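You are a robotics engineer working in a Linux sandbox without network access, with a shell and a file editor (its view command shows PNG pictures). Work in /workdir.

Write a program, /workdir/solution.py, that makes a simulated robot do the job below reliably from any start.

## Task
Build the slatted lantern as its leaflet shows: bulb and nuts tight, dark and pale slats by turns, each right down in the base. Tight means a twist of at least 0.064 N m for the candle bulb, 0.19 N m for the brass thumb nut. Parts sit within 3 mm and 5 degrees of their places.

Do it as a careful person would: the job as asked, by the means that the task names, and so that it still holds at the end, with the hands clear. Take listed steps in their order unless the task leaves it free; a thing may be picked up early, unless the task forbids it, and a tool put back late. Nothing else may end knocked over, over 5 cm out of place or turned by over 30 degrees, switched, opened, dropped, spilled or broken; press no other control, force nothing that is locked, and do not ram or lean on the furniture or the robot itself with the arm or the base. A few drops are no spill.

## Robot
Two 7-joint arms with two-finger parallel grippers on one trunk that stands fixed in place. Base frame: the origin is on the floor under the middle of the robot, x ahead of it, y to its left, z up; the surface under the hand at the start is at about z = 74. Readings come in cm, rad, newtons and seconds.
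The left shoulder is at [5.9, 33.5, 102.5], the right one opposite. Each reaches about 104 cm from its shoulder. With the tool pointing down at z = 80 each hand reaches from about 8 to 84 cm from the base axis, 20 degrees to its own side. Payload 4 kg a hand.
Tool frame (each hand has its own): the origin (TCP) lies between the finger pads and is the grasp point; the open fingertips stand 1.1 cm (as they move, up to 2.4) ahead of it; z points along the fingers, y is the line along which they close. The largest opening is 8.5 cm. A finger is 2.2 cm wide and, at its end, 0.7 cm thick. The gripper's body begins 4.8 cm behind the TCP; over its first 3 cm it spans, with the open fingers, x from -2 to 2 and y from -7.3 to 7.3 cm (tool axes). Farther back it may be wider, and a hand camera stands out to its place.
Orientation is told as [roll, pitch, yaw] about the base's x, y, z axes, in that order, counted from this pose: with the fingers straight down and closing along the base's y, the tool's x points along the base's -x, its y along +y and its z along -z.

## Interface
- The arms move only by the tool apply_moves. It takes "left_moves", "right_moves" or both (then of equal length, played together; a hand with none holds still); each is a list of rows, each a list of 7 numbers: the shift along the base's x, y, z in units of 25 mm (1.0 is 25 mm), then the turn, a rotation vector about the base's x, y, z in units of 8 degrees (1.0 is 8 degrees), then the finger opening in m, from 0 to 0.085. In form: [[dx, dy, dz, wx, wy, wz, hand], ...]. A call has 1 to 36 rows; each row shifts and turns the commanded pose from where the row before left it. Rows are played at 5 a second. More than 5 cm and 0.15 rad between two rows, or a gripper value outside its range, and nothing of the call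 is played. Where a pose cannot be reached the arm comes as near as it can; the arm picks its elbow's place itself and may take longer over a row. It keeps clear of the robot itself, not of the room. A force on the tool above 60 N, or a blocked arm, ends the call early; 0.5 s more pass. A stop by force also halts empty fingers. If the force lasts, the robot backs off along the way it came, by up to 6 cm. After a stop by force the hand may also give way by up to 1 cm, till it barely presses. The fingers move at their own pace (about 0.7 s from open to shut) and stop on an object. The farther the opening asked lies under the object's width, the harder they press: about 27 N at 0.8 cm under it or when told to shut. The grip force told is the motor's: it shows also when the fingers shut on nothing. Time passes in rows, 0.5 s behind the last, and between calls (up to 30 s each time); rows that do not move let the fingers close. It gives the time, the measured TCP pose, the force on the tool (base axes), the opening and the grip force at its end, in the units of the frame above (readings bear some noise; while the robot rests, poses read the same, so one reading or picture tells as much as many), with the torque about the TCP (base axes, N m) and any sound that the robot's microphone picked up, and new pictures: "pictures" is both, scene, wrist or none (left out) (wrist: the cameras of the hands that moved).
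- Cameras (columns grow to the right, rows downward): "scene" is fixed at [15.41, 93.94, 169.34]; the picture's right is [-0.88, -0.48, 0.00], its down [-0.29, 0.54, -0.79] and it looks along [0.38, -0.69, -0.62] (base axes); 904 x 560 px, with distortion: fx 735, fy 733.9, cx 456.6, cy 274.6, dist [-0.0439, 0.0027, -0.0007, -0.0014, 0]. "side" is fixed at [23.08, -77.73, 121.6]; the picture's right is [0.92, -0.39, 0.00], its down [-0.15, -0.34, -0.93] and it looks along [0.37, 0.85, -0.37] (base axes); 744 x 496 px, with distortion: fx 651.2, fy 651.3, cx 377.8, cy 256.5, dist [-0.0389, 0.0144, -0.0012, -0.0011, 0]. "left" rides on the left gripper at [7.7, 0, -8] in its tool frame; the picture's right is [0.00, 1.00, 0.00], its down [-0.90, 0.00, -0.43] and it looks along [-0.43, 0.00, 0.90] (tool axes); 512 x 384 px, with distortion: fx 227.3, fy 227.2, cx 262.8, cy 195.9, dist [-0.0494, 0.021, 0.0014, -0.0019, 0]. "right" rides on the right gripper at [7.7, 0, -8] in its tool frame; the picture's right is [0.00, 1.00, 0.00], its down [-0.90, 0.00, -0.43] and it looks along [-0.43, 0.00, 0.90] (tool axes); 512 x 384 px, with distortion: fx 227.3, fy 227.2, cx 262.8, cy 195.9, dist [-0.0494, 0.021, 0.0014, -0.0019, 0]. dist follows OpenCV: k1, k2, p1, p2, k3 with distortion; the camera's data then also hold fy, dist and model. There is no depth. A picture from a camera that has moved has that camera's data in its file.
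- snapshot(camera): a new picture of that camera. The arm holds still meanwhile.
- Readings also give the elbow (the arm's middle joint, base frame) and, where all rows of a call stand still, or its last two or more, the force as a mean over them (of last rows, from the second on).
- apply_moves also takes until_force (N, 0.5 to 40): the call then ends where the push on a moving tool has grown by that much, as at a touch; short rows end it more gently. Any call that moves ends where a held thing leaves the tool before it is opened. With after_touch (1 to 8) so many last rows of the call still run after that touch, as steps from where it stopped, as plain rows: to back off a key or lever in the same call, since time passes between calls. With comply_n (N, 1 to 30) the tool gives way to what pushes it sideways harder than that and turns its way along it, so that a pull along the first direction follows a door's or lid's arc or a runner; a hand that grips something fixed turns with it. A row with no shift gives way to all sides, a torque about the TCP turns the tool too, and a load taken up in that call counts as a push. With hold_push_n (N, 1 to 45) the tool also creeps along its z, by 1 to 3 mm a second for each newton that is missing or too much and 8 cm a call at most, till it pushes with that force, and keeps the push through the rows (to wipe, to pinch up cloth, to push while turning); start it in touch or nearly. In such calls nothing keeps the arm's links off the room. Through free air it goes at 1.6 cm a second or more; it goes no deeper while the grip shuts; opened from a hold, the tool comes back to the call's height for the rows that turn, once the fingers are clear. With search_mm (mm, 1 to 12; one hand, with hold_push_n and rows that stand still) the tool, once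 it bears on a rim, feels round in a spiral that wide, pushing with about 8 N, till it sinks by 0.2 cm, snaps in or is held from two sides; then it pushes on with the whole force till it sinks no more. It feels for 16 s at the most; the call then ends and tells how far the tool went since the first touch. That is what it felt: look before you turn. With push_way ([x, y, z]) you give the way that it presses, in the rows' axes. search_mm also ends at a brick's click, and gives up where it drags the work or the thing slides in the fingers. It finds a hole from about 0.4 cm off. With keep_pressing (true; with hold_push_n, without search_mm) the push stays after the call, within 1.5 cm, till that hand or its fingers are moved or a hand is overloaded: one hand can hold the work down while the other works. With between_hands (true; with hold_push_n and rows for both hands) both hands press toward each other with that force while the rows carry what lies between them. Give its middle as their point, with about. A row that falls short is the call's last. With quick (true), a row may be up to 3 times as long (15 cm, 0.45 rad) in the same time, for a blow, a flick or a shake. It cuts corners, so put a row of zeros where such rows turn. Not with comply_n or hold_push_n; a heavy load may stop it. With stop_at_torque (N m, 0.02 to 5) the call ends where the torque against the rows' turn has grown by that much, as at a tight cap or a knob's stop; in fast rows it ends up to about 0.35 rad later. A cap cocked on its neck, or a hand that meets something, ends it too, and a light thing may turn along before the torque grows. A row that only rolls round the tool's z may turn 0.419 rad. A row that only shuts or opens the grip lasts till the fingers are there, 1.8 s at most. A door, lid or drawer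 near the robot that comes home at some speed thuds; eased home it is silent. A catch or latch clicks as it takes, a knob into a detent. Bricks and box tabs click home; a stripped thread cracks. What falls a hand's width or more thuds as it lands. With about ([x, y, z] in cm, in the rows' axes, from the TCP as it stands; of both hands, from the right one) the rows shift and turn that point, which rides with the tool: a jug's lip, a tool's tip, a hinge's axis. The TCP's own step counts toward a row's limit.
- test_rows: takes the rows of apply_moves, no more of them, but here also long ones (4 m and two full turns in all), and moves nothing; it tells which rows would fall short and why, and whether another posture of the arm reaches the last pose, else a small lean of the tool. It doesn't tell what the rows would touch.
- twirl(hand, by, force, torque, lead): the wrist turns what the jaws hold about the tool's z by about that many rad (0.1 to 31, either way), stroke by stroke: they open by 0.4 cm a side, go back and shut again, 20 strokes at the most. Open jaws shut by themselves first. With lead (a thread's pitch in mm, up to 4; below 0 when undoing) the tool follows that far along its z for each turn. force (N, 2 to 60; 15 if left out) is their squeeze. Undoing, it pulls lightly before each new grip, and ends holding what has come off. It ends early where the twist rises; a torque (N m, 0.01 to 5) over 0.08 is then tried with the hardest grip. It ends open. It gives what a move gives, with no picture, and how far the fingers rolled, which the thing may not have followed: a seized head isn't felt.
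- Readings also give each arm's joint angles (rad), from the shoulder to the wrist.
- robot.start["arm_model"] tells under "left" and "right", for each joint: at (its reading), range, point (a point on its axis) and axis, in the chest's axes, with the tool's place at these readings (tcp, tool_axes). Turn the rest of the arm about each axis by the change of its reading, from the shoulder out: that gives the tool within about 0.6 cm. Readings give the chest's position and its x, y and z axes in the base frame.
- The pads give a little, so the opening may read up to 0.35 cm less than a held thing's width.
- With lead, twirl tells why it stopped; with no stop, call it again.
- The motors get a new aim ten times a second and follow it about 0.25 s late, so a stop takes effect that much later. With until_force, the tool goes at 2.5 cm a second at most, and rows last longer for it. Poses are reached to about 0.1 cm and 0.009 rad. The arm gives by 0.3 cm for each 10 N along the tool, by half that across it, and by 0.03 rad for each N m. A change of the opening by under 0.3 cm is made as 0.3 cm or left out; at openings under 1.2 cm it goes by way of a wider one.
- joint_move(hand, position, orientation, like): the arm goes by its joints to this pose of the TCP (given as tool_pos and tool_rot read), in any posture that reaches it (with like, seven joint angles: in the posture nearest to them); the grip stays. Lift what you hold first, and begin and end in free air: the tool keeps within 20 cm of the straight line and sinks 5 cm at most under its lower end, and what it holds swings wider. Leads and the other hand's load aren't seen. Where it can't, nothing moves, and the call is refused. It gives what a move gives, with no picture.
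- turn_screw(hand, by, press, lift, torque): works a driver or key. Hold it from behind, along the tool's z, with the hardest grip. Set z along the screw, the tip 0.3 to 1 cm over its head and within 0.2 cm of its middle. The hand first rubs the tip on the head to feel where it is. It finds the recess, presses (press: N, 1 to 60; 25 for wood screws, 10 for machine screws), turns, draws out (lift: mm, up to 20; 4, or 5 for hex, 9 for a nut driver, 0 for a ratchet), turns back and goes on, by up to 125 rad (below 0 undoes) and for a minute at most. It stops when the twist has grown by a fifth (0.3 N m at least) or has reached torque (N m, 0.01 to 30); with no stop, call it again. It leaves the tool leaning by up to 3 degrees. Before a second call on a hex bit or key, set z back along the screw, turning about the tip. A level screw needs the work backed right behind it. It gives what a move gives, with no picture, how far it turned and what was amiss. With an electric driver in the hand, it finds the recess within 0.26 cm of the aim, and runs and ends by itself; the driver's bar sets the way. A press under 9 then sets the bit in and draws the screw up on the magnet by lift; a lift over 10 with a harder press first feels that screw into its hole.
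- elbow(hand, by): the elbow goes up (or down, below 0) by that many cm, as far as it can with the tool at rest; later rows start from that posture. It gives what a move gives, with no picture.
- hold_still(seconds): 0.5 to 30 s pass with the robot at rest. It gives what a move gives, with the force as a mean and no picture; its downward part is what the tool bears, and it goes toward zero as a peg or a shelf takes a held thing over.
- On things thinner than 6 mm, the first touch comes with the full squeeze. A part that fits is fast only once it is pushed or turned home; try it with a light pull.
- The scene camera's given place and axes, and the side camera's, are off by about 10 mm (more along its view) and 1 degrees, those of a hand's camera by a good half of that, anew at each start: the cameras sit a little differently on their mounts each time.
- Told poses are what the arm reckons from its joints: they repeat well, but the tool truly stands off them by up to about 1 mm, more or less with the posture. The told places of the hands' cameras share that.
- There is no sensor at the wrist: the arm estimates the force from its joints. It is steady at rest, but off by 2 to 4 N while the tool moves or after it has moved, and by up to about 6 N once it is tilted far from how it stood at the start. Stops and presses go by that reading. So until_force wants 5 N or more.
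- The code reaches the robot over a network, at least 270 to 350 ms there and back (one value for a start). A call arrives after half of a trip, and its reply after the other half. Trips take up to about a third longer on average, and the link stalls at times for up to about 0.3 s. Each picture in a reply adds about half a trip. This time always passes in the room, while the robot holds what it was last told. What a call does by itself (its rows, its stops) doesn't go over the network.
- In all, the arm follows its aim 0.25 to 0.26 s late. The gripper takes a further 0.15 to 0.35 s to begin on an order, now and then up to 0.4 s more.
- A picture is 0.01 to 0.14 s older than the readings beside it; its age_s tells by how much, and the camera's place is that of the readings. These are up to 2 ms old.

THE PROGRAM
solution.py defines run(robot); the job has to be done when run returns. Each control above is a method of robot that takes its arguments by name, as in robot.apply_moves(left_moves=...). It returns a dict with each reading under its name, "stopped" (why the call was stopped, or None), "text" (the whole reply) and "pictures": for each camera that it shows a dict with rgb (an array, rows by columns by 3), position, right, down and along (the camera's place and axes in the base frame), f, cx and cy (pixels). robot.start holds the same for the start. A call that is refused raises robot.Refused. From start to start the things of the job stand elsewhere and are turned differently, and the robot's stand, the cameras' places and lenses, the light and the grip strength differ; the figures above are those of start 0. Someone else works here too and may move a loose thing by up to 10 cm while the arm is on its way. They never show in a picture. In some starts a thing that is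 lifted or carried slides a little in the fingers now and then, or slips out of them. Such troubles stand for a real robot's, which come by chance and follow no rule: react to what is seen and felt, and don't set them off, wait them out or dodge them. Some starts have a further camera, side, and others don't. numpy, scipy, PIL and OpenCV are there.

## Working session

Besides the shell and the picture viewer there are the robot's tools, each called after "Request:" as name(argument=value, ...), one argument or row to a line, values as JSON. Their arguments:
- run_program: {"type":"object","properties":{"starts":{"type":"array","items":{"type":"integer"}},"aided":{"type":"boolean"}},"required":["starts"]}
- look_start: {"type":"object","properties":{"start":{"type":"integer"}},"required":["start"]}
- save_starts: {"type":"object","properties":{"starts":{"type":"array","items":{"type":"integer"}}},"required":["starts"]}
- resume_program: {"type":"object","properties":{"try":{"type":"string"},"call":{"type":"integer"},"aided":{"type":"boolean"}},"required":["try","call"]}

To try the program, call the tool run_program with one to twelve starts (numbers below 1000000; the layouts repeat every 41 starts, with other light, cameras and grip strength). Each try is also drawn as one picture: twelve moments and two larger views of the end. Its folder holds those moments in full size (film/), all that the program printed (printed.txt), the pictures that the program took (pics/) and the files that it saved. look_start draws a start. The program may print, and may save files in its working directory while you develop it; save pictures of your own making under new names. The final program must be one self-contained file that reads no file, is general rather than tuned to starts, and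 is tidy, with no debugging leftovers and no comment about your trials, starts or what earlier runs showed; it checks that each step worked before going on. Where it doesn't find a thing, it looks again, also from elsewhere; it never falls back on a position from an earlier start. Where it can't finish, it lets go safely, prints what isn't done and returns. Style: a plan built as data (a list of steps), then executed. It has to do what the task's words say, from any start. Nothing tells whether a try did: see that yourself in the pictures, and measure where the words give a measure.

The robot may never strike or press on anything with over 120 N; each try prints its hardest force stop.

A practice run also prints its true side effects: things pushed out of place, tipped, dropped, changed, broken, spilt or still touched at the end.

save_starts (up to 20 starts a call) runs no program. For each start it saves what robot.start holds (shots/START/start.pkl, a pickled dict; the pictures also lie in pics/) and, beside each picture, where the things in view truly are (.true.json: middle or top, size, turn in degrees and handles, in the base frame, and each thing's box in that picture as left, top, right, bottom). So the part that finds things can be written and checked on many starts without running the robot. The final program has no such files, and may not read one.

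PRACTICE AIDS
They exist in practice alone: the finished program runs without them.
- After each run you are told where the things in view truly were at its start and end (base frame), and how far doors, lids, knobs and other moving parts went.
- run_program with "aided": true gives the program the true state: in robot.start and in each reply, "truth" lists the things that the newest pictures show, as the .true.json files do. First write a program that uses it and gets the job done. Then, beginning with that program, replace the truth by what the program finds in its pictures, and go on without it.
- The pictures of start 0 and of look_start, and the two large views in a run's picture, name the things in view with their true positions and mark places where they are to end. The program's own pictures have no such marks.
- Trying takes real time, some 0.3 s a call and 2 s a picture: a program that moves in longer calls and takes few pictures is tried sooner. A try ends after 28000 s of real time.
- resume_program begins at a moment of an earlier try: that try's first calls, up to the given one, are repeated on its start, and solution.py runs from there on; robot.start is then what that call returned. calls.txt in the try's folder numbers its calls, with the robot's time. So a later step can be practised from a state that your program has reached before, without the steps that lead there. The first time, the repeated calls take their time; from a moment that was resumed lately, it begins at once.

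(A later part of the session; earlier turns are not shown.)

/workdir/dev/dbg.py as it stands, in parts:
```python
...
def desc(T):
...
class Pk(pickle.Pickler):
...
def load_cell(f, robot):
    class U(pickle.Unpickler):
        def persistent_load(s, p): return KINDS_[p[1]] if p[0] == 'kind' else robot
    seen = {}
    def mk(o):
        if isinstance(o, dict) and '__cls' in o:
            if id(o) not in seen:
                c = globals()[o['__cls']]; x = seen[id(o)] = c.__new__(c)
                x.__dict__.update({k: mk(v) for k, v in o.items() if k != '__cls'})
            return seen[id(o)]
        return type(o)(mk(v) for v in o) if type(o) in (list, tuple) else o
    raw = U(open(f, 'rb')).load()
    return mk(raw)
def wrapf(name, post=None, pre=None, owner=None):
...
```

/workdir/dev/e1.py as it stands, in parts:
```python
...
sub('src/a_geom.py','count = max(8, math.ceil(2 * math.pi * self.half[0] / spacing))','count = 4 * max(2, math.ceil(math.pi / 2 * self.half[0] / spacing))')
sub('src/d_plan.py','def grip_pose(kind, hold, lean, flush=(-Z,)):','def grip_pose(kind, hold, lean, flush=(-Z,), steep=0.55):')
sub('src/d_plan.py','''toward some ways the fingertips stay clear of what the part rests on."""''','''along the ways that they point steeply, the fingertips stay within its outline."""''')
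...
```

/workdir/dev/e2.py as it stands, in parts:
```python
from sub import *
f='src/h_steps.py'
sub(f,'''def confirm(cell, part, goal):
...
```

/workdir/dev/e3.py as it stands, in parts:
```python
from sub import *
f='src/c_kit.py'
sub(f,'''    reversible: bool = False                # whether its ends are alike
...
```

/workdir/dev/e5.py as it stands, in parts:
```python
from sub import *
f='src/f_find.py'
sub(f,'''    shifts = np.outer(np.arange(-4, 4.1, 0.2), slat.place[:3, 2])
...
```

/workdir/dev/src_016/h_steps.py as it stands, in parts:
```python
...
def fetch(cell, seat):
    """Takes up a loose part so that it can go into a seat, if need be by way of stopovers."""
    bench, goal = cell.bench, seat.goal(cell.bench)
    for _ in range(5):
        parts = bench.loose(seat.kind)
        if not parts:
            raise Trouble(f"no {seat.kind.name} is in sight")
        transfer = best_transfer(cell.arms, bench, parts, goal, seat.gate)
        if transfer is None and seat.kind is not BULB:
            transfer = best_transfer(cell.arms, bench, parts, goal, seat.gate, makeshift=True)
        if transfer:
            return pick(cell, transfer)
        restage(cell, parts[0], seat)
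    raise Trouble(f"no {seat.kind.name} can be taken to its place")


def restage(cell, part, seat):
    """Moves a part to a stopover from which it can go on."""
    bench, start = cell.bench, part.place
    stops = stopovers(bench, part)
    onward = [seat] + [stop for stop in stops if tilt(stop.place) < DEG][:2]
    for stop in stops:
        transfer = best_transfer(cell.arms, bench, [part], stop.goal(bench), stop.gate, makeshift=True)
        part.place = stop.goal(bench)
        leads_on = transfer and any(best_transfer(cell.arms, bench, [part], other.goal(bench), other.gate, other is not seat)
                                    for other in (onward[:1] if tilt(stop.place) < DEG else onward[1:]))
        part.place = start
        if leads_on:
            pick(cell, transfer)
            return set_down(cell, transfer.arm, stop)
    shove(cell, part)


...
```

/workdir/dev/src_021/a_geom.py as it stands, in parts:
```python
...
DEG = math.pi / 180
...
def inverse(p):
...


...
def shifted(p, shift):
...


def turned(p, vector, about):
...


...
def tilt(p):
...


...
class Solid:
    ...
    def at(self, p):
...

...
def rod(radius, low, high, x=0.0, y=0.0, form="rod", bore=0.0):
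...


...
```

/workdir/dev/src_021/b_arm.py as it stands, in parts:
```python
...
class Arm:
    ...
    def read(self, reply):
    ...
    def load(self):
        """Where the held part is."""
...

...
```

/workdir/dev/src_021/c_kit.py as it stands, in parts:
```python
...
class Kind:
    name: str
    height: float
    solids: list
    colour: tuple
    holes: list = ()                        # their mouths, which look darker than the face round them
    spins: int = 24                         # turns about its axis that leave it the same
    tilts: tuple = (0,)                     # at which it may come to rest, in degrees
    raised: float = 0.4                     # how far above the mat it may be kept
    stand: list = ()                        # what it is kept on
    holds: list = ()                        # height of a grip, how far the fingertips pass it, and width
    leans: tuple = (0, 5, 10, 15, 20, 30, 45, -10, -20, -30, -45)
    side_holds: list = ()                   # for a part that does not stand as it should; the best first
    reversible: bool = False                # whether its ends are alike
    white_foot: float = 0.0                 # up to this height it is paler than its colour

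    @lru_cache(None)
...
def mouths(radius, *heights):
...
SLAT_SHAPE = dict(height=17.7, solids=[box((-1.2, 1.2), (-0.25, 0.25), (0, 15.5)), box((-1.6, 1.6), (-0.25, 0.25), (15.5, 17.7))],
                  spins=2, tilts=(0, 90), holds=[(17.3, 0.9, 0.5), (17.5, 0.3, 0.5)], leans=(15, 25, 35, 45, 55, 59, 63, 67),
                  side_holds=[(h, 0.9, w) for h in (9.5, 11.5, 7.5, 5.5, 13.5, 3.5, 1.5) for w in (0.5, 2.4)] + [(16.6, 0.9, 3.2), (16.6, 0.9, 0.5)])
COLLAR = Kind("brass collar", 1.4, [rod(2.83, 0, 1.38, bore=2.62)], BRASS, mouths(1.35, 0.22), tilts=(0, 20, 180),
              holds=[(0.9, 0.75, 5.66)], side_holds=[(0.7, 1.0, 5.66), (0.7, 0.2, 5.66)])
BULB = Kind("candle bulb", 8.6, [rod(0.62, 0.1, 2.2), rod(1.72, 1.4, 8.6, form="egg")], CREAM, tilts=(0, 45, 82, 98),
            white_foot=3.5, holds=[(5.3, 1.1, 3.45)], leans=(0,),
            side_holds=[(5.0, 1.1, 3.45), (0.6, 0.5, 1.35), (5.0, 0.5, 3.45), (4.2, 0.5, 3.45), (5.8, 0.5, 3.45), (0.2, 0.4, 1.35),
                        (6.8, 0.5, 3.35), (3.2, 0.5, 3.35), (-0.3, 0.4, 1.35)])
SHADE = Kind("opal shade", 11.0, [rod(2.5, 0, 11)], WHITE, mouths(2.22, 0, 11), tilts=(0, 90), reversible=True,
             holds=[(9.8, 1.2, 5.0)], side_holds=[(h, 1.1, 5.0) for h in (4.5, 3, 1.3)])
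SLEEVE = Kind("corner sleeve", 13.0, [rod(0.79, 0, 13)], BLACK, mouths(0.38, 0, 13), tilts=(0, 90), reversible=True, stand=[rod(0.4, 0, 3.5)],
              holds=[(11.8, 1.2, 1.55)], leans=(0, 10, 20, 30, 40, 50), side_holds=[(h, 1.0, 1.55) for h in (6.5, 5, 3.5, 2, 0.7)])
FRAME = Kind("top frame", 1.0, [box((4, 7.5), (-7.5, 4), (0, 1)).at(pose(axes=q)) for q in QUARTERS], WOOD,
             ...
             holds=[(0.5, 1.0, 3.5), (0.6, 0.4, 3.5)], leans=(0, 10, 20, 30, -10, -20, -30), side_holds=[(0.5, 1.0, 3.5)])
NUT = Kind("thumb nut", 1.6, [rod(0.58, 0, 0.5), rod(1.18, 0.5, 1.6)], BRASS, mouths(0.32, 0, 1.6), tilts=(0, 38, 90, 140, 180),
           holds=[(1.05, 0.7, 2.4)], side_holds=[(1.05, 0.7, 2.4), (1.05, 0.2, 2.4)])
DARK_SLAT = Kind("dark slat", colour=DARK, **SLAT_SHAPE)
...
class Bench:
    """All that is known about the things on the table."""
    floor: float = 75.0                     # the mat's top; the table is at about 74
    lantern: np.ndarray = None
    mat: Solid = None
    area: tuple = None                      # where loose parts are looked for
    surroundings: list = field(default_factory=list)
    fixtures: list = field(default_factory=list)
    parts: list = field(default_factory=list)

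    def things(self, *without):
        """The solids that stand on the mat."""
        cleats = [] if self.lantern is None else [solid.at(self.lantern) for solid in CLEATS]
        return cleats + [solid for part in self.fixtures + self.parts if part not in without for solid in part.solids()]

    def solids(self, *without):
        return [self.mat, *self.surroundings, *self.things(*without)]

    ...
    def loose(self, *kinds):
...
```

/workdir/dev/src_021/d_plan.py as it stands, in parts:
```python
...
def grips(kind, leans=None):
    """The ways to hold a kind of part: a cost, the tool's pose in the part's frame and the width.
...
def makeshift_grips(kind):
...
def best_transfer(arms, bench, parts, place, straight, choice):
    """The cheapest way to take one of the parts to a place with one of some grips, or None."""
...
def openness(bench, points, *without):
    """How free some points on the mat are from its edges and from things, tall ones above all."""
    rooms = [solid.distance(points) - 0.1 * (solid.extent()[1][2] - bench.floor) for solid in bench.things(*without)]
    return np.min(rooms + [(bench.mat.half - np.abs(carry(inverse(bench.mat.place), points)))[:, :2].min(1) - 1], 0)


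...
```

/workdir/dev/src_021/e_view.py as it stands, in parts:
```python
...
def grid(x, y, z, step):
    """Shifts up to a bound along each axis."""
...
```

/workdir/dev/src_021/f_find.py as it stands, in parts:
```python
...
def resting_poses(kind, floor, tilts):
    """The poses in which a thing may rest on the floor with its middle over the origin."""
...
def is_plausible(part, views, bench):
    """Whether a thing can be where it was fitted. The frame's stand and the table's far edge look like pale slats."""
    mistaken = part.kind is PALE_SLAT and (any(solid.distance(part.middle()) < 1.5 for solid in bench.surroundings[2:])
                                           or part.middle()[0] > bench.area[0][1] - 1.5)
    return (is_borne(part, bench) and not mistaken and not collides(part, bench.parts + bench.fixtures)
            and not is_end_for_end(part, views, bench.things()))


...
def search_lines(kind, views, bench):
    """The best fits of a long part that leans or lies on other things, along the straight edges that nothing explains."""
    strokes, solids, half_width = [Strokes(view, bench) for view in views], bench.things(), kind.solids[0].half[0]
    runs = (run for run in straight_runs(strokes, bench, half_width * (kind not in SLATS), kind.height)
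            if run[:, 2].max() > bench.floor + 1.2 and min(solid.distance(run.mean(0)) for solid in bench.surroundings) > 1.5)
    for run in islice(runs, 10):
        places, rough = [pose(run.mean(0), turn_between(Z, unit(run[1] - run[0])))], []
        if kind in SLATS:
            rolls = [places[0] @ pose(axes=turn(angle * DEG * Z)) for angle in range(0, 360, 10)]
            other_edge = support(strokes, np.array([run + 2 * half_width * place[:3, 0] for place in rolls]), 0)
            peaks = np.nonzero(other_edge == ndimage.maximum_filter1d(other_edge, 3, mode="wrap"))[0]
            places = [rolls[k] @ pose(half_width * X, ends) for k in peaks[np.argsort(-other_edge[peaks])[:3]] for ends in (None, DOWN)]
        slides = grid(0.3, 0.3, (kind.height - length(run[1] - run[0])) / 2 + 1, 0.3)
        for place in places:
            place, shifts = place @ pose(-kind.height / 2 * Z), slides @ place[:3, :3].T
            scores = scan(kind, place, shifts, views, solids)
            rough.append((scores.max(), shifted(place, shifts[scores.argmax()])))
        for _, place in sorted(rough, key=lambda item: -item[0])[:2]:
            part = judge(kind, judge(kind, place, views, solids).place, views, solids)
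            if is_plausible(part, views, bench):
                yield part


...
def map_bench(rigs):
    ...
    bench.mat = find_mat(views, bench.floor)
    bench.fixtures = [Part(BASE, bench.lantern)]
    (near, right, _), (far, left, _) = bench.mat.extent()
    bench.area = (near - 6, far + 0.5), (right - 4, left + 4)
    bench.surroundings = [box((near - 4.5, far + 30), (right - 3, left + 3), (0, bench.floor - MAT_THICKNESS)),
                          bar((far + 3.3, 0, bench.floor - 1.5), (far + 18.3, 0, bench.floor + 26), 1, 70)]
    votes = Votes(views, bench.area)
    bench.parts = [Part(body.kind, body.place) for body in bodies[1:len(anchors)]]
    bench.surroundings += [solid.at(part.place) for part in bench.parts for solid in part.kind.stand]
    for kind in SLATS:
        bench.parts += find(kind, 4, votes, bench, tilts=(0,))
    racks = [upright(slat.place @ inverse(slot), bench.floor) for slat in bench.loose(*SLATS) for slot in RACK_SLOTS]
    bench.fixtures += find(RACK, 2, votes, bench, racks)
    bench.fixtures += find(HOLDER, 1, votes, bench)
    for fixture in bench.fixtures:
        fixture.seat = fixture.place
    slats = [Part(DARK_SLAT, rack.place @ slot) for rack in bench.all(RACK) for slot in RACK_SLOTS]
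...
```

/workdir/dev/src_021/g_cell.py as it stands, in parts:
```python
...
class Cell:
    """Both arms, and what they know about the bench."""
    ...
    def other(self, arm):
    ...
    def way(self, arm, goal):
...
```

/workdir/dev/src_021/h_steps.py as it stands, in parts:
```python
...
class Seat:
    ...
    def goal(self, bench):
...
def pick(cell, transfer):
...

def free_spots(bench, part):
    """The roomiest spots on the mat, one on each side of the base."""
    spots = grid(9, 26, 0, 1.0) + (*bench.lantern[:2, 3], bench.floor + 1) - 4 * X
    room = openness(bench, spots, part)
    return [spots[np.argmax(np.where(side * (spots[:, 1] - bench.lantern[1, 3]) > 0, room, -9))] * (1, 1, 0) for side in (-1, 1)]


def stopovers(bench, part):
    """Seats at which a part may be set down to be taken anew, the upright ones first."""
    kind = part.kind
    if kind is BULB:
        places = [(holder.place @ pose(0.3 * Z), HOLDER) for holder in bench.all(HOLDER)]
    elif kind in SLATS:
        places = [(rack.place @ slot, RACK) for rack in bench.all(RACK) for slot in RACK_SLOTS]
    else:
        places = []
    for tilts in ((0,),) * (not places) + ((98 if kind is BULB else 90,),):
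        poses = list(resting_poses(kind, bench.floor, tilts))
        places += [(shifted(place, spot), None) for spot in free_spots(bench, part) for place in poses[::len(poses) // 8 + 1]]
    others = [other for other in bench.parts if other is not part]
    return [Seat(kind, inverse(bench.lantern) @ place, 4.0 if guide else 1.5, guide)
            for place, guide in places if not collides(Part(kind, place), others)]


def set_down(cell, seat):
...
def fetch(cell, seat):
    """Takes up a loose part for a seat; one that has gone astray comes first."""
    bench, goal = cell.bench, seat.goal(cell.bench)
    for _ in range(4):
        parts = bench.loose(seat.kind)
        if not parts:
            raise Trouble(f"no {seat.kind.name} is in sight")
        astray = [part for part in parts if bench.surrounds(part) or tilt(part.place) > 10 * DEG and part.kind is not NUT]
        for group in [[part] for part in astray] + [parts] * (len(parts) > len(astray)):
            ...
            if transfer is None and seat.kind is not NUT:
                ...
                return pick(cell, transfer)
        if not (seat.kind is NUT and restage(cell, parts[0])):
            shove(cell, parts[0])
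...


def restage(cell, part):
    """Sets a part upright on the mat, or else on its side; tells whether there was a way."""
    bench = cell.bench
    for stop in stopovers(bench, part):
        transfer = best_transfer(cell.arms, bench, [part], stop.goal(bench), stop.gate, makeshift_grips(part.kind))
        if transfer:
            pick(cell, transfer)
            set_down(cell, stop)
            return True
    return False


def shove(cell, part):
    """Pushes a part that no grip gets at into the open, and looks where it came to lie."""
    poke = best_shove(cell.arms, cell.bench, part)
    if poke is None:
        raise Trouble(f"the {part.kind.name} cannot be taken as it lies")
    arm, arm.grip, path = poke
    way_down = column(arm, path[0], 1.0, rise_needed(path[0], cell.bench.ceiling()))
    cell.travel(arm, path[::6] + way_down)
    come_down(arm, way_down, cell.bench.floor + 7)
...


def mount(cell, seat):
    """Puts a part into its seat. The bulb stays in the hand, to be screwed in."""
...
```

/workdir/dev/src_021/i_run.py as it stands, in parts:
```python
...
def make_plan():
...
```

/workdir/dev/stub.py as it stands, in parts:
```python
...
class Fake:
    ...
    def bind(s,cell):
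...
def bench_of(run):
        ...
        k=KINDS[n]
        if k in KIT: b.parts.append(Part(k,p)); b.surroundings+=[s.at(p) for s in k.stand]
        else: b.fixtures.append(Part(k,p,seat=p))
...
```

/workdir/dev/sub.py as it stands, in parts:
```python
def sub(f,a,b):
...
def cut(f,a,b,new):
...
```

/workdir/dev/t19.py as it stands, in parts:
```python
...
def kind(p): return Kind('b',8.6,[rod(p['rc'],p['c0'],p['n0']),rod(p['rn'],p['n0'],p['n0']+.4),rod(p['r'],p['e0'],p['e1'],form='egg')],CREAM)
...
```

```bash
cd /workdir/dev; export OMP_NUM_THREADS=1; cat > e6.py <<'EOF'
from sub import *
f='src/h_steps.py'
sub(f,'restage(cell, parts[0])','restage(cell, parts[0], seat)')
cut(f,'def restage(','        transfer = best_transfer(cell.arms, bench, [part], stop','''def restage(cell, part, seat):
    """Sets a part down anew, if possible so that it can then be taken to its seat; tells whether there was a way."""
    bench, place = cell.bench, part.place

    def is_awkward(stop):
        part.place = stop.goal(bench)
        onward = best_transfer(cell.arms, bench, [part], seat.goal(bench), seat.gate, grips(part.kind))
        part.place = place
        return onward is None

    for stop in sorted(stopovers(bench, part), key=is_awkward):
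''')
EOF
python e6.py; cat > t56.py <<'EOF'
# stub run from the state of a real run: nut steps only
exec(open('stub.py').read().split("if __name__=='__main__':\n    for run")[0])
import subprocess
for run in sys.argv[1:]:
    s=int(run.split('start')[1]); r=Fake(pickle.load(open(f'/workdir/shots/0/start.pkl','rb'))); cell=Cell(r); r.bind(cell); b=cell.bench=bench_of('013_start43'); cell.surveys=2
    lan,parts=pickle.load(open(f'cache/{run}.pkl','rb')); b=cell.bench=bench_of(run)
    plan=make_plan()
    for st in plan[1:10]:
        if st.action is mount:
            p=b.loose(st.seat.kind)[0]; p.place=p.seat=st.seat.goal(b)
    for k in (10,12,14,16):
        b0=[(p,p.place,p.seat) for p in b.parts]
        odd=max(b.loose(NUT),key=lambda p:tilt(p.place)); others=[p for p in b.loose(NUT) if p is not odd]
        for p,j in zip(others,[j for j in (10,12,14,16) if j!=k]): p.place=p.seat=plan[j].seat.goal(b)
        print(run,plan[k].title,odd.place[:3,3],tilt(odd.place)/DEG); t0=time.time()
        try: mount(cell,plan[k].seat)
        except Trouble as e: print('  TROUBLE',e)
        print('  cpu',time.time()-t0)
        for p,pl,se in b0: p.place,p.seat=pl,se
EOF
timeout 550 python t56.py 013_start43 | cut -c1-170
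```

```text
013_start43 nut onto the far left rod [47.67 17.23 75.73] 178.19943961779768
    pick right [46.3 16.4 76.5] yaw 30 lean 58 held [ 1.6  0.  -0.7] yaw 0 lean 120 open 4.2 cost 3.36
    put  [ 72.4 -10.7  77.7] yaw -74 lean 30 | watch [60.7 -9.6 93.2] yaw -0 lean 20
    pick right [72.1 -9.4 78. ] yaw -74 lean 15 held [1.6 0.  0.6] yaw 0 lean 105 open 4.2 cost 3.29
    put  [71.6 -8.9 77.7] yaw 155 lean 15 | watch [ 45.  44. 103.] yaw 30 lean 0
    pick right [72.3 -9.8 78.4] yaw 157 lean 21 held [2.1 0.  1.6] yaw 0 lean 75 open 4.2 cost 3.27
    put  [72.  -9.7 78.2] yaw 90 lean 15 | watch [60.5 -8.6 93.2] yaw 0 lean 20
    pick right [ 72.  -10.   77.8] yaw -90 lean 30 held [-1.5  0.   1.9] yaw 0 lean 60 open 4.2 cost 1.30
    put  [ 72.  -10.   77.5] yaw -90 lean 30 | watch [60.5 -8.6 93.2] yaw 0 lean 20
  TROUBLE no thumb nut can be taken to its place
  cpu 41.93963432312012
013_start43 nut onto the far right rod [47.67 17.23 75.73] 178.19943961779768
    pick right [46.3 16.4 76.5] yaw 30 lean 58 held [ 1.6  0.  -0.7] yaw 0 lean 120 open 4.2 cost 3.36
    put  [ 72.4 -10.7  77.7] yaw -74 lean 30 | watch [60.7 -9.6 93.2] yaw 0 lean 20
    pick right [72.1 -9.4 78. ] yaw -74 lean 15 held [1.6 0.  0.6] yaw 0 lean 105 open 4.2 cost 3.29
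    put  [71.6 -8.9 77.7] yaw 155 lean 15 | watch [ 45.  44. 103.] yaw 30 lean 0
    pick right [72.3 -9.8 78.4] yaw 157 lean 21 held [2.1 0.  1.6] yaw 0 lean 75 open 4.2 cost 3.27
    put  [72.  -9.7 78.2] yaw 90 lean 15 | watch [60.5 -8.6 93.2] yaw 0 lean 20
    pick right [ 72.  -10.   77.8] yaw -90 lean 30 held [-1.5  0.   1.9] yaw 0 lean 60 open 4.2 cost 1.30
    put  [ 72.  -10.   77.5] yaw -90 lean 30 | watch [60.5 -8.6 93.2] yaw 0 lean 20
  TROUBLE no thumb nut can be taken to its place
  cpu 44.95961022377014
013_start43 nut onto the near left rod [47.67 17.23 75.73] 178.19943961779768
    pick right [46.3 16.4 76.5] yaw 30 lean 58 held [ 1.6  0.  -0.7] yaw 0 lean 120 open 4.2 cost 3.36
    put  [ 72.4 -10.7  77.7] yaw -74 lean 30 | watch [60.7 -9.6 93.2] yaw 0 lean 20
    pick right [72.1 -9.4 78. ] yaw -74 lean 15 held [1.6 0.  0.6] yaw 0 lean 105 open 4.2 cost 3.29
    put  [71.6 -8.9 77.7] yaw 155 lean 15 | watch [ 45.  44. 103.] yaw 30 lean 0
    pick right [72.3 -9.8 78.4] yaw 157 lean 21 held [2.1 0.  1.6] yaw 0 lean 75 open 4.2 cost 3.27
    put  [72.  -9.7 78.2] yaw 90 lean 15 | watch [60.5 -8.6 93.2] yaw 0 lean 20
    pick right [ 72.  -10.   77.8] yaw -90 lean 30 held [-1.5  0.   1.9] yaw 0 lean 60 open 4.2 cost 1.30
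    put  [ 72.  -10.   77.5] yaw -90 lean 30 | watch [60.5 -8.6 93.2] yaw 0 lean 20
  TROUBLE no thumb nut can be taken to its place
  cpu 45.89728379249573
013_start43 nut onto the near right rod [47.67 17.23 75.73] 178.19943961779768
    pick right [46.3 16.4 76.5] yaw 30 lean 58 held [ 1.6  0.  -0.7] yaw 0 lean 120 open 4.2 cost 3.36
    put  [ 72.4 -10.7  77.7] yaw -74 lean 30 | watch [60.7 -9.6 93.2] yaw 0 lean 20
    pick right [72.1 -9.4 78. ] yaw -74 lean 15 held [1.6 0.  0.6] yaw 0 lean 105 open 4.2 cost 3.29
    put  [71.6 -8.9 77.7] yaw 155 lean 15 | watch [ 45.  44. 103.] yaw 30 lean 0
    pick right [72.3 -9.8 78.4] yaw 157 lean 21 held [2.1 0.  1.6] yaw 0 lean 75 open 4.2 cost 3.27
    put  [72.  -9.7 78.2] yaw 90 lean 15 | watch [60.5 -8.6 93.2] yaw 0 lean 20
    pick right [ 72.  -10.   77.8] yaw -90 lean 30 held [-1.5  0.   1.9] yaw 0 lean 60 open 4.2 cost 1.30
    put  [ 72.  -10.   77.5] yaw -90 lean 30 | watch [60.5 -8.6 93.2] yaw 0 lean 20
  TROUBLE no thumb nut can be taken to its place
  cpu 48.61280417442322
```

```bash
cd /workdir/dev; export OMP_NUM_THREADS=1; grep -A6 "nut onto" /tmp/b.txt | grep -E "nut onto|pick|put|shove" | head -24 | cut -c1-150; cat > t57.py <<'EOF'
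exec(open('stub.py').read().split("if __name__=='__main__':\n    for run")[0])
run='013_start43'
r=Fake(pickle.load(open(f'/workdir/shots/0/start.pkl','rb'))); cell=Cell(r); r.bind(cell); b=cell.bench=bench_of(run); cell.surveys=2
plan=make_plan()
for st in plan[1:10]:
    if st.action is mount:
        p=b.loose(st.seat.kind)[0]; p.place=p.seat=st.seat.goal(b)
odd=max(b.loose(NUT),key=lambda p:tilt(p.place)); others=[p for p in b.loose(NUT) if p is not odd]
for p,j in zip(others,(10,12,14)): p.place=p.seat=plan[j].seat.goal(b)
print(free_spots(b,odd)); seat=plan[16].seat
poses=list(resting_poses(NUT,b.floor,(90,))); print(len(poses))
up=next(resting_poses(NUT,b.floor,(0,)))
for spot in [*free_spots(b,odd),(54,20,0),(54,6,0),(60,22,0)]:
    for yaw in range(0,360,45):
        odd.place=shifted(turned(poses[0],yaw*DEG*Z,(0,0,0)),spot); t0=time.time()
        tr=best_transfer(cell.arms,b,[odd],seat.goal(b),seat.gate,grips(NUT))
        u=best_transfer(cell.arms,b,[odd],shifted(up,spot),1.5,makeshift_grips(NUT))
        f=lambda tr: tr and f'{tr.arm.side} {desc(tr.pick)} held {desc(inverse(tr.held.offset))} {tr.cost:.1f}'
        print(spot,odd.place[:2,2].round(1),f(tr),'|',f(u),'%.1f'%(time.time()-t0),flush=True)
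EOF
timeout 550 python t57.py | cut -c1-250
```

```text
  nut onto the far left rod
    pick left [53.5 12.  77.9] yaw 0 lean 15 held [-0.4  0.   2.7] yaw 0 lean 15 open 4.2 cost 0.21
    put  [72.3  6.8 94.4] yaw 0 lean 15 | watch [ 68.8  -7.8 105.6] yaw 75 lean 35
  nut onto the far right rod
    pick right [ 50.9 -14.1  78. ] yaw 0 lean 20 held [-0.6  0.   2.8] yaw 0 lean 20 open 4.2 cost 0.27
    put  [72.2 -4.6 94.5] yaw -15 lean 20 | watch [ 68.8   9.9 105.6] yaw -75 lean 35
  nut onto the near left rod
    pick left [56.8 18.5 77.9] yaw 30 lean 0 held [0.  0.  2.7] yaw 0 lean 0 open 4.2 cost 0.03
    put  [61.2  6.8 94.5] yaw 30 lean 0 | watch [ 46.    6.8 105.6] yaw -0 lean 35
  nut onto the near right rod
    pick right [ 82.1 -20.   78. ] yaw -30 lean 30 held [-0.8  0.   2.8] yaw 0 lean 30 open 4.2 cost 0.29
    put  [60.4 -5.  94.5] yaw 15 lean 30 | watch [ 63.8   4.9 102.6] yaw -105 lean 35
  nut onto the far left rod
    pick left [56.2 10.2 77.9] yaw 0 lean 20 held [-0.6  0.   2.8] yaw 0 lean 20 open 4.2 cost 0.25
    put  [72.2  2.  94.5] yaw -0 lean 20 | watch [ 68.9 -12.7 105.5] yaw 75 lean 35
  nut onto the far right rod
    pick right [ 55.6 -16.7  77.9] yaw 0 lean 15 held [-0.4  0.   2.7] yaw 0 lean 15 open 4.2 cost 0.20
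    put  [72.4 -9.5 94.4] yaw -15 lean 15 | watch [ 68.9   5.  105.5] yaw -75 lean 35
  nut onto the near left rod
    pick right [ 71.  -22.8  77.9] yaw 165 lean 5 held [-0.1  0.   2.7] yaw 0 lean 5 open 4.2 cost 0.50
    put  [61.1  2.  94.5] yaw -15 lean 5 | watch [ 46.5  -2.  105.5] yaw 15 lean 35
  nut onto the near right rod
    pick right [47.4 17.5 76.3] yaw -0 lean 61 held [1.1 0.  2.9] yaw 0 lean 30 open 4.2 cost 1.73
    put  [ 72.  -19.9  77.8] yaw -90 lean 30 | watch [ 60.6 -18.8  92.5] yaw -0 lean 20
[array([71.96, -9.07,  0.  ]), array([67.96, 29.93,  0.  ])]
11
[71.96 -9.07  0.  ] [ 0. -1.] None | None 2.5
[71.96 -9.07  0.  ] [ 0.7 -0.7] None | None 2.2
[71.96 -9.07  0.  ] [ 1. -0.] None | None 2.2
[71.96 -9.07  0.  ] [0.7 0.7] None | None 2.3
[71.96 -9.07  0.  ] [0. 1.] None | None 2.6
[71.96 -9.07  0.  ] [-0.7  0.7] None | None 3.0
[71.96 -9.07  0.  ] [-1.  0.] None | right [70.4 -9.1 77.9] yaw -0 lean 45 held [1.5 0.  2.6] yaw 0 lean 45 2.7 3.0
[71.96 -9.07  0.  ] [-0.7 -0.7] None | None 2.7
[67.96 29.93  0.  ] [ 0. -1.] None | None 1.3
[67.96 29.93  0.  ] [ 0.7 -0.7] None | None 1.2
[67.96 29.93  0.  ] [ 1. -0.] None | None 1.2
[67.96 29.93  0.  ] [0.7 0.7] None | None 1.2
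[67.96 29.93  0.  ] [0. 1.] None | None 1.2
[67.96 29.93  0.  ] [-0.7  0.7] None | None 1.2
[67.96 29.93  0.  ] [-1.  0.] None | None 1.3
[67.96 29.93  0.  ] [-0.7 -0.7] None | None 1.4
(54, 20, 0) [ 0. -1.] None | None 2.7
(54, 20, 0) [ 0.7 -0.7] None | None 2.2
(54, 20, 0) [ 1. -0.] None | None 2.2
(54, 20, 0) [0.7 0.7] None | left [55.1 21.1 77.9] yaw 45 lean 45 held [-1.5  0.   2.6] yaw 0 lean 45 0.3 1.3
(54, 20, 0) [0. 1.] None | left [54.  21.6 77.9] yaw 90 lean 45 held [-1.5  0.   2.6] yaw 0 lean 45 0.3 1.3
(54, 20, 0) [-0.7  0.7] None | left [52.6 21.4 77.5] yaw -45 lean 60 held [1.1 0.  2.9] yaw 0 lean 30 0.8 1.5
(54, 20, 0) [-1.  0.] None | left [52.7 20.  78. ] yaw 180 lean 30 held [-1.6  0.   2.3] yaw 0 lean 60 1.1 1.4
(54, 20, 0) [-0.7 -0.7] None | left [52.9 18.9 77.9] yaw 45 lean 45 held [1.5 0.  2.6] yaw 0 lean 45 0.3 1.2
(54, 6, 0) [ 0. -1.] None | None 2.6
(54, 6, 0) [ 0.7 -0.7] None | None 2.4
(54, 6, 0) [ 1. -0.] None | None 2.1
(54, 6, 0) [0.7 0.7] None | None 2.3
(54, 6, 0) [0. 1.] None | None 2.5
(54, 6, 0) [-0.7  0.7] None | right [52.9  7.1 77.9] yaw -45 lean 45 held [1.5 0.  2.6] yaw 0 lean 45 0.9 2.1
(54, 6, 0) [-1.  0.] None | left [52.1  6.  77.5] yaw -0 lean 60 held [1.1 0.  2.9] yaw 0 lean 30 0.7 1.6
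(54, 6, 0) [-0.7 -0.7] None | right [52.6  4.6 77.5] yaw -135 lean 60 held [-1.1  0.   2.9] yaw 0 lean 30 0.7 1.7
(60, 22, 0) [ 0. -1.] None | None 2.8
(60, 22, 0) [ 0.7 -0.7] None | None 2.3
(60, 22, 0) [ 1. -0.] None | left [61.3 22.  78. ] yaw 180 lean 30 held [1.6 0.  2.3] yaw 0 lean 60 3.8 2.2
(60, 22, 0) [0.7 0.7] None | left [61.1 23.1 77.9] yaw 45 lean 45 held [-1.5  0.   2.6] yaw 0 lean 45 2.2 2.2
(60, 22, 0) [0. 1.] None | left [60.  23.6 77.9] yaw 90 lean 45 held [-1.5  0.   2.6] yaw 0 lean 45 1.1 1.7
(60, 22, 0) [-0.7  0.7] None | None 2.5
(60, 22, 0) [-1.  0.] None | left [58.4 22.  77.9] yaw -0 lean 45 held [1.5 0.  2.6] yaw 0 lean 45 0.7 1.5
(60, 22, 0) [-0.7 -0.7] None | None 3.4
```

```bash
cd /workdir/dev; export OMP_NUM_THREADS=1; grep -n "surroundings" src/*.py *.py | cut -c1-170; cat > e7.py <<'EOF'
from sub import *
f='src/h_steps.py'
sub(f,'restage(cell, parts[0], seat)','restage(cell, parts[0])')
cut(f,'def restage(','def shove(','''def restage(cell, part):
    """Sets a part down upright, or else so that it can be righted further next; tells whether there was a way."""
    bench, place, stops = cell.bench, part.place, stopovers(cell.bench, part)

    def way(start, stop):
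        part.place = start
        transfer = best_transfer(cell.arms, bench, [part], stop.goal(bench), stop.gate, makeshift_grips(part.kind))
        part.place = place
        return transfer

    for stop in stops:
        transfer, better = way(place, stop), [other for other in stops if tilt(other.place) < tilt(stop.place) - 45 * DEG]
        if transfer and (not better or any(way(stop.goal(bench), other) for other in better)):
            pick(cell, transfer)
            set_down(cell, stop)
            return True
    return False


''')
sub(f,'''    for tilts in ((0,),) * (not places) + ((98 if kind is BULB else 90,),):
        poses = list(resting_poses(kind, bench.floor, tilts))
''','''    for lean in kind.rests:
        poses = list(resting_poses(kind, bench.floor, [lean]))
''')
cut(f,'def free_spots(','def stopovers(','''def free_spots(bench, part):
    """The roomiest spots on the mat, one on each side of the base; the nearer to the robot the better."""
    spots = grid(9, 26, 0, 1.0) + (*bench.lantern[:2, 3], bench.floor + 1) - 4 * X
    room = openness(bench, spots, part) - 0.1 * spots[:, 0]
    best = [np.argmax(np.where(side * (spots[:, 1] - bench.lantern[1, 3]) > 0, room, -np.inf)) for side in (-1, 1)]
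    return [spots[k] * (1, 1, 0) for k in sorted(best, key=lambda k: -room[k])]


''')
f='src/c_kit.py'
sub(f,'''    raised: float = 0.4 ''','''    rests: tuple = (0,)                     # at which it may be set down on the mat
    raised: float = 0.4 ''')
sub(f,'spins=2, tilts=(0, 90), holds=[(17.3','spins=2, tilts=(0, 90), rests=(90,), holds=[(17.3')
sub(f,'tilts=(0, 20, 180),\n','tilts=(0, 20, 180), rests=(0, 180),\n')
sub(f,'tilts=(0, 45, 82, 98),\n','tilts=(0, 45, 82, 98), rests=(98,),\n')
sub(f,'mouths(2.22, 0, 11), tilts=(0, 90), ','mouths(2.22, 0, 11), tilts=(0, 90), rests=(0, 90), ')
sub(f,'''tilts=(0, 90), reversible=True, stand=[rod(0.4, 0, 3.5)],
              holds=[(11.8, 1.2, 1.55)], leans=(0, 10, 20, 30, 40, 50), side_holds''','''tilts=(0, 90), rests=(90,), reversible=True,
              stand=[rod(0.4, 0, 3.5)], holds=[(11.8, 1.2, 1.55)], leans=(0, 10, 20, 30, 40, 50),
              side_holds''')
sub(f,'''tilts=(0, 38, 90, 140, 180),
           holds''','''tilts=(0, 38, 90, 140, 180),
           rests=(0, 90, 180), holds''')
sub(f,'''    surroundings: list = field(default_factory=list)
''','''    surroundings: list = field(default_factory=list)        # the table and what rises behind it
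    stands: list = field(default_factory=list)              # what the sleeves and the frame are kept on
''')
sub(f,'*self.surroundings, *self.things','*self.surroundings, *self.stands, *self.things')
f='src/f_find.py'
sub(f,'for solid in bench.surroundings[2:])','for solid in bench.stands)')
sub(f,'for solid in bench.surroundings) > 1.5','for solid in bench.surroundings + bench.stands) > 1.5')
sub(f,'bench.surroundings += [solid.at','bench.stands = [solid.at')
f='src/d_plan.py'
sub(f,'for solid in bench.things(*without)]\n    return np.min','for solid in bench.stands + bench.things(*without)]\n    return np.min')
sub('stub.py','b.surroundings+=[s.at(p) for s in k.stand]','b.stands+=[s.at(p) for s in k.stand]')
sub('dbg.py','    return mk(raw)','''    out = mk(raw); b = (out['cell'] if isinstance(out, dict) else out).bench
    if b is not None and 'stands' not in b.__dict__: b.stands, b.surroundings = b.surroundings[2:], b.surroundings[:2]
    return out''')
EOF
python e7.py;  timeout 550 python t56.py 013_start43 | cut -c1-170
```

```text
src/c_kit.py:136:    surroundings: list = field(default_factory=list)
src/c_kit.py:146:        return [self.mat, *self.surroundings, *self.things(*without)]
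src/f_find.py:73:    if not bench.surroundings:
src/f_find.py:77:    return (clearance(skin, 0, [bench.mat, bench.surroundings[0]]) > -0.3 and clearance(skin, 0, bench.solids(part)) < 0.35
src/f_find.py:92:    mistaken = part.kind is PALE_SLAT and (any(solid.distance(part.middle()) < 1.5 for solid in bench.surroundings[2:])
src/f_find.py:231:            if run[:, 2].max() > bench.floor + 1.2 and min(solid.distance(run.mean(0)) for solid in bench.surroundings) > 1.5)
src/f_find.py:334:    bench.surroundings = [box((near - 4.5, far + 30), (right - 3, left + 3), (0, bench.floor - MAT_THICKNESS)),
src/f_find.py:338:    bench.surroundings += [solid.at(part.place) for part in bench.parts for solid in part.kind.stand]
src/f_find.py:374:        sunk = -clearance(carry(part.place, part.kind.skin()), 0, [bench.surroundings[0]], 0)
e1.py:15:        sunk = -clearance(carry(part.place, part.kind.skin()), 0, [bench.surroundings[0]], 0)
e3.py:41:    if not bench.surroundings:
e3.py:45:    return (clearance(skin, 0, [bench.mat, bench.surroundings[0]]) > -0.3 and clearance(skin, 0, bench.solids(part)) < 0.35
e3.py:60:    on_stand = part.kind is PALE_SLAT and any(solid.distance(part.middle()) < 1.5 for solid in bench.surroundings[2:])
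e3.py:120:            if run[:, 2].max() > bench.floor + 1.2 and min(solid.distance(run.mean(0)) for solid in bench.surroundings) > 1.5)
e4.py:4:    on_stand = part.kind is PALE_SLAT and any(solid.distance(part.middle()) < 1.5 for solid in bench.surroundings[2:])
e4.py:7:    mistaken = part.kind is PALE_SLAT and (any(solid.distance(part.middle()) < 1.5 for solid in bench.surroundings[2:])
ed1.py:247:    if not bench.surroundings:
ed1.py:250:    return clearance(skin, 0, [bench.mat, bench.surroundings[0]]) > -0.3 and clearance(skin, 0, bench.solids(part)) < 0.35
lines.py:71:            if run[:, 2].max() > bench.floor + 1.2 and min(solid.distance(run.mean(0)) for solid in bench.surroundings) > 1)
stub.py:53:    b.surroundings=[box((near - 4.5, far + 30), (right - 3, left + 3), (0, b.floor - MAT_THICKNESS)),bar((far + 3.3, 0, b.floor - 1.5), (far + 18.3, 0, b.floor
stub.py:56:        if k in KIT: b.parts.append(Part(k,p)); b.surroundings+=[s.at(p) for s in k.stand]
t20.py:3:for V,tb in S: tb.surroundings=[]
t34.py:11:    skin=carry(p.place,BULB.skin()); print(clearance(skin,0,[b.mat]),clearance(skin,0,[b.surroundings[0]]),b.mat.extent())
t40.py:7:            print(run,p.place[:3,3],tilt(p.place)/DEG,p.merit, b.mat.extent(), b.surroundings[0].extent())
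t41.py:5:    t=b.surroundings[0]; lo,hi=t.extent(); b.surroundings[0]=box((lo[0],hi[0]),(lo[1],hi[1]),(0,b.floor-MAT_THICKNESS))
t50.py:5:    t=b.surroundings[0]; lo,hi=t.extent(); b.surroundings[0]=box((lo[0],hi[0]),(lo[1],hi[1]),(0,b.floor-MAT_THICKNESS))
top.py:3:    S=[(s,(200,170,120)) for s in b.surroundings[2:]+b.things(*b.parts)]+[(s,(230,200,40) if p.kind.colour is BRASS else (240,240,230) if p.kind in(BULB,SHADE) e
truthbench.py:5:    b.surroundings=[box((47,110),(-44.5+dy,46.5+dy),(60,74.2)),bar((87,1+dy,73.5),(102,1+dy,101),1,21)]
013_start43 nut onto the far left rod [47.67 17.23 75.73] 178.19943961779768
    pick left [46.5 16.5 76.8] yaw 30 lean 43 held [ 1.4  0.  -1. ] yaw 0 lean 135 open 4.2 cost 2.04
    put  [57.5 19.6 77.5] yaw -139 lean 45 | watch [ 49.5 -22.4 106.3] yaw -0 lean 0
    pick left [60.2 22.  77.9] yaw 41 lean 45 held [-1.5  0.   2.6] yaw 0 lean 45 open 3.0999999999999996 cost 1.86
    put  [57.5 20.5 77.5] yaw 15 lean 45 | watch [ 49.5 -22.4 106.3] yaw -0 lean 0
    pick left [58.5 20.9 77.9] yaw 0 lean 15 held [-0.4  0.   2.7] yaw 0 lean 15 open 4.2 cost 0.19
    put  [72.3 11.6 94.4] yaw 15 lean 15 | watch [ 68.8  -3.  105.6] yaw 75 lean 35
  cpu 18.92242455482483
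013_start43 nut onto the far right rod [47.67 17.23 75.73] 178.19943961779768
    pick left [46.5 16.5 76.8] yaw 30 lean 43 held [ 1.4  0.  -1. ] yaw 0 lean 135 open 4.2 cost 2.04
    put  [57.5 19.6 77.5] yaw -139 lean 45 | watch [ 68.8  -3.  105.6] yaw 75 lean 35
    pick left [60.2 22.  77.9] yaw 41 lean 45 held [-1.5  0.   2.6] yaw 0 lean 45 open 3.0999999999999996 cost 1.86
    put  [57.5 20.5 77.5] yaw 15 lean 45 | watch [ 68.8  -3.  105.6] yaw 75 lean 35
    pick left [58.4 20.9 78. ] yaw 0 lean 20 held [-0.6  0.   2.8] yaw 0 lean 20 open 4.2 cost 0.36
    put  [72.2  0.1 94.5] yaw 0 lean 20 | watch [ 68.8 -14.6 105.6] yaw 75 lean 35
  cpu 19.009321212768555
013_start43 nut onto the near left rod [47.67 17.23 75.73] 178.19943961779768
    pick left [46.5 16.5 76.8] yaw 30 lean 43 held [ 1.4  0.  -1. ] yaw 0 lean 135 open 4.2 cost 2.04
    put  [57.5 19.6 77.5] yaw -139 lean 45 | watch [ 68.8 -14.6 105.6] yaw 75 lean 35
    pick left [60.2 22.  77.9] yaw 41 lean 45 held [-1.5  0.   2.6] yaw 0 lean 45 open 3.0999999999999996 cost 1.86
    put  [57.5 20.5 77.5] yaw 15 lean 45 | watch [ 68.8 -14.6 105.6] yaw 75 lean 35
    pick left [58.8 21.  77.9] yaw -15 lean 5 held [-0.1  0.   2.7] yaw 0 lean 5 open 4.2 cost 0.12
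    put  [61.  11.7 94.5] yaw 30 lean 5 | watch [ 46.   11.7 105.6] yaw 0 lean 35
  cpu 19.019737482070923
013_start43 nut onto the near right rod [47.67 17.23 75.73] 178.19943961779768
    pick left [46.5 16.5 76.8] yaw 30 lean 43 held [ 1.4  0.  -1. ] yaw 0 lean 135 open 4.2 cost 2.04
    put  [57.5 19.6 77.5] yaw -139 lean 45 | watch [ 45. -44. 103.] yaw -30 lean 0
    pick left [60.2 22.  77.9] yaw 41 lean 45 held [-1.5  0.   2.6] yaw 0 lean 45 open 3.0999999999999996 cost 1.86
    put  [57.5 20.5 77.5] yaw 15 lean 45 | watch [ 45. -44. 103.] yaw -30 lean 0
    pick left [58.8 21.  77.9] yaw -15 lean 5 held [-0.1  0.   2.7] yaw 0 lean 5 open 4.2 cost 0.11
    put  [61.   0.1 94.5] yaw 15 lean 5 | watch [ 46.5   4.1 105.6] yaw -15 lean 35
  cpu 18.83442759513855
```

```bash
cd /workdir/dev; export OMP_NUM_THREADS=1; python - <<'EOF'
from sub import *
sub('src/c_kit.py','tilts=(0, 90), rests=(90,), reversible=True','tilts=(0, 90), rests=(0, 90), reversible=True')
EOF
(timeout 500 python stub.py 43 80 6 > /tmp/a.txt 2>&1 & timeout 500 python stub.py 62 19 0 > /tmp/b.txt 2>&1; wait); grep -h -E "=====|TOTAL|TROUBLE|Error" /tmp/a.txt /tmp/b.txt; ./mk.sh dbg.py; python -c "import ast;ast.parse(open('../solution.py').read())"; rm -rf src_021; cp -r src src_021
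```

```text
===== 006_start6 [67.1   0.95 77.47]
TOTAL 1500 408 180
===== 013_start43 [66.96  5.93 77.6 ]
TOTAL 1571 455 199
===== 013_start80 [66.93 -8.89 77.6 ]
TOTAL 1518 428 190
===== 006_start0 [67.04  1.06 77.55]
TOTAL 1577 433 192
===== 006_start19 [66.98  1.03 77.59]
TOTAL 1524 423 189
===== 013_start62 [67.02 -3.85 77.59]
TOTAL 1523 435 187
```

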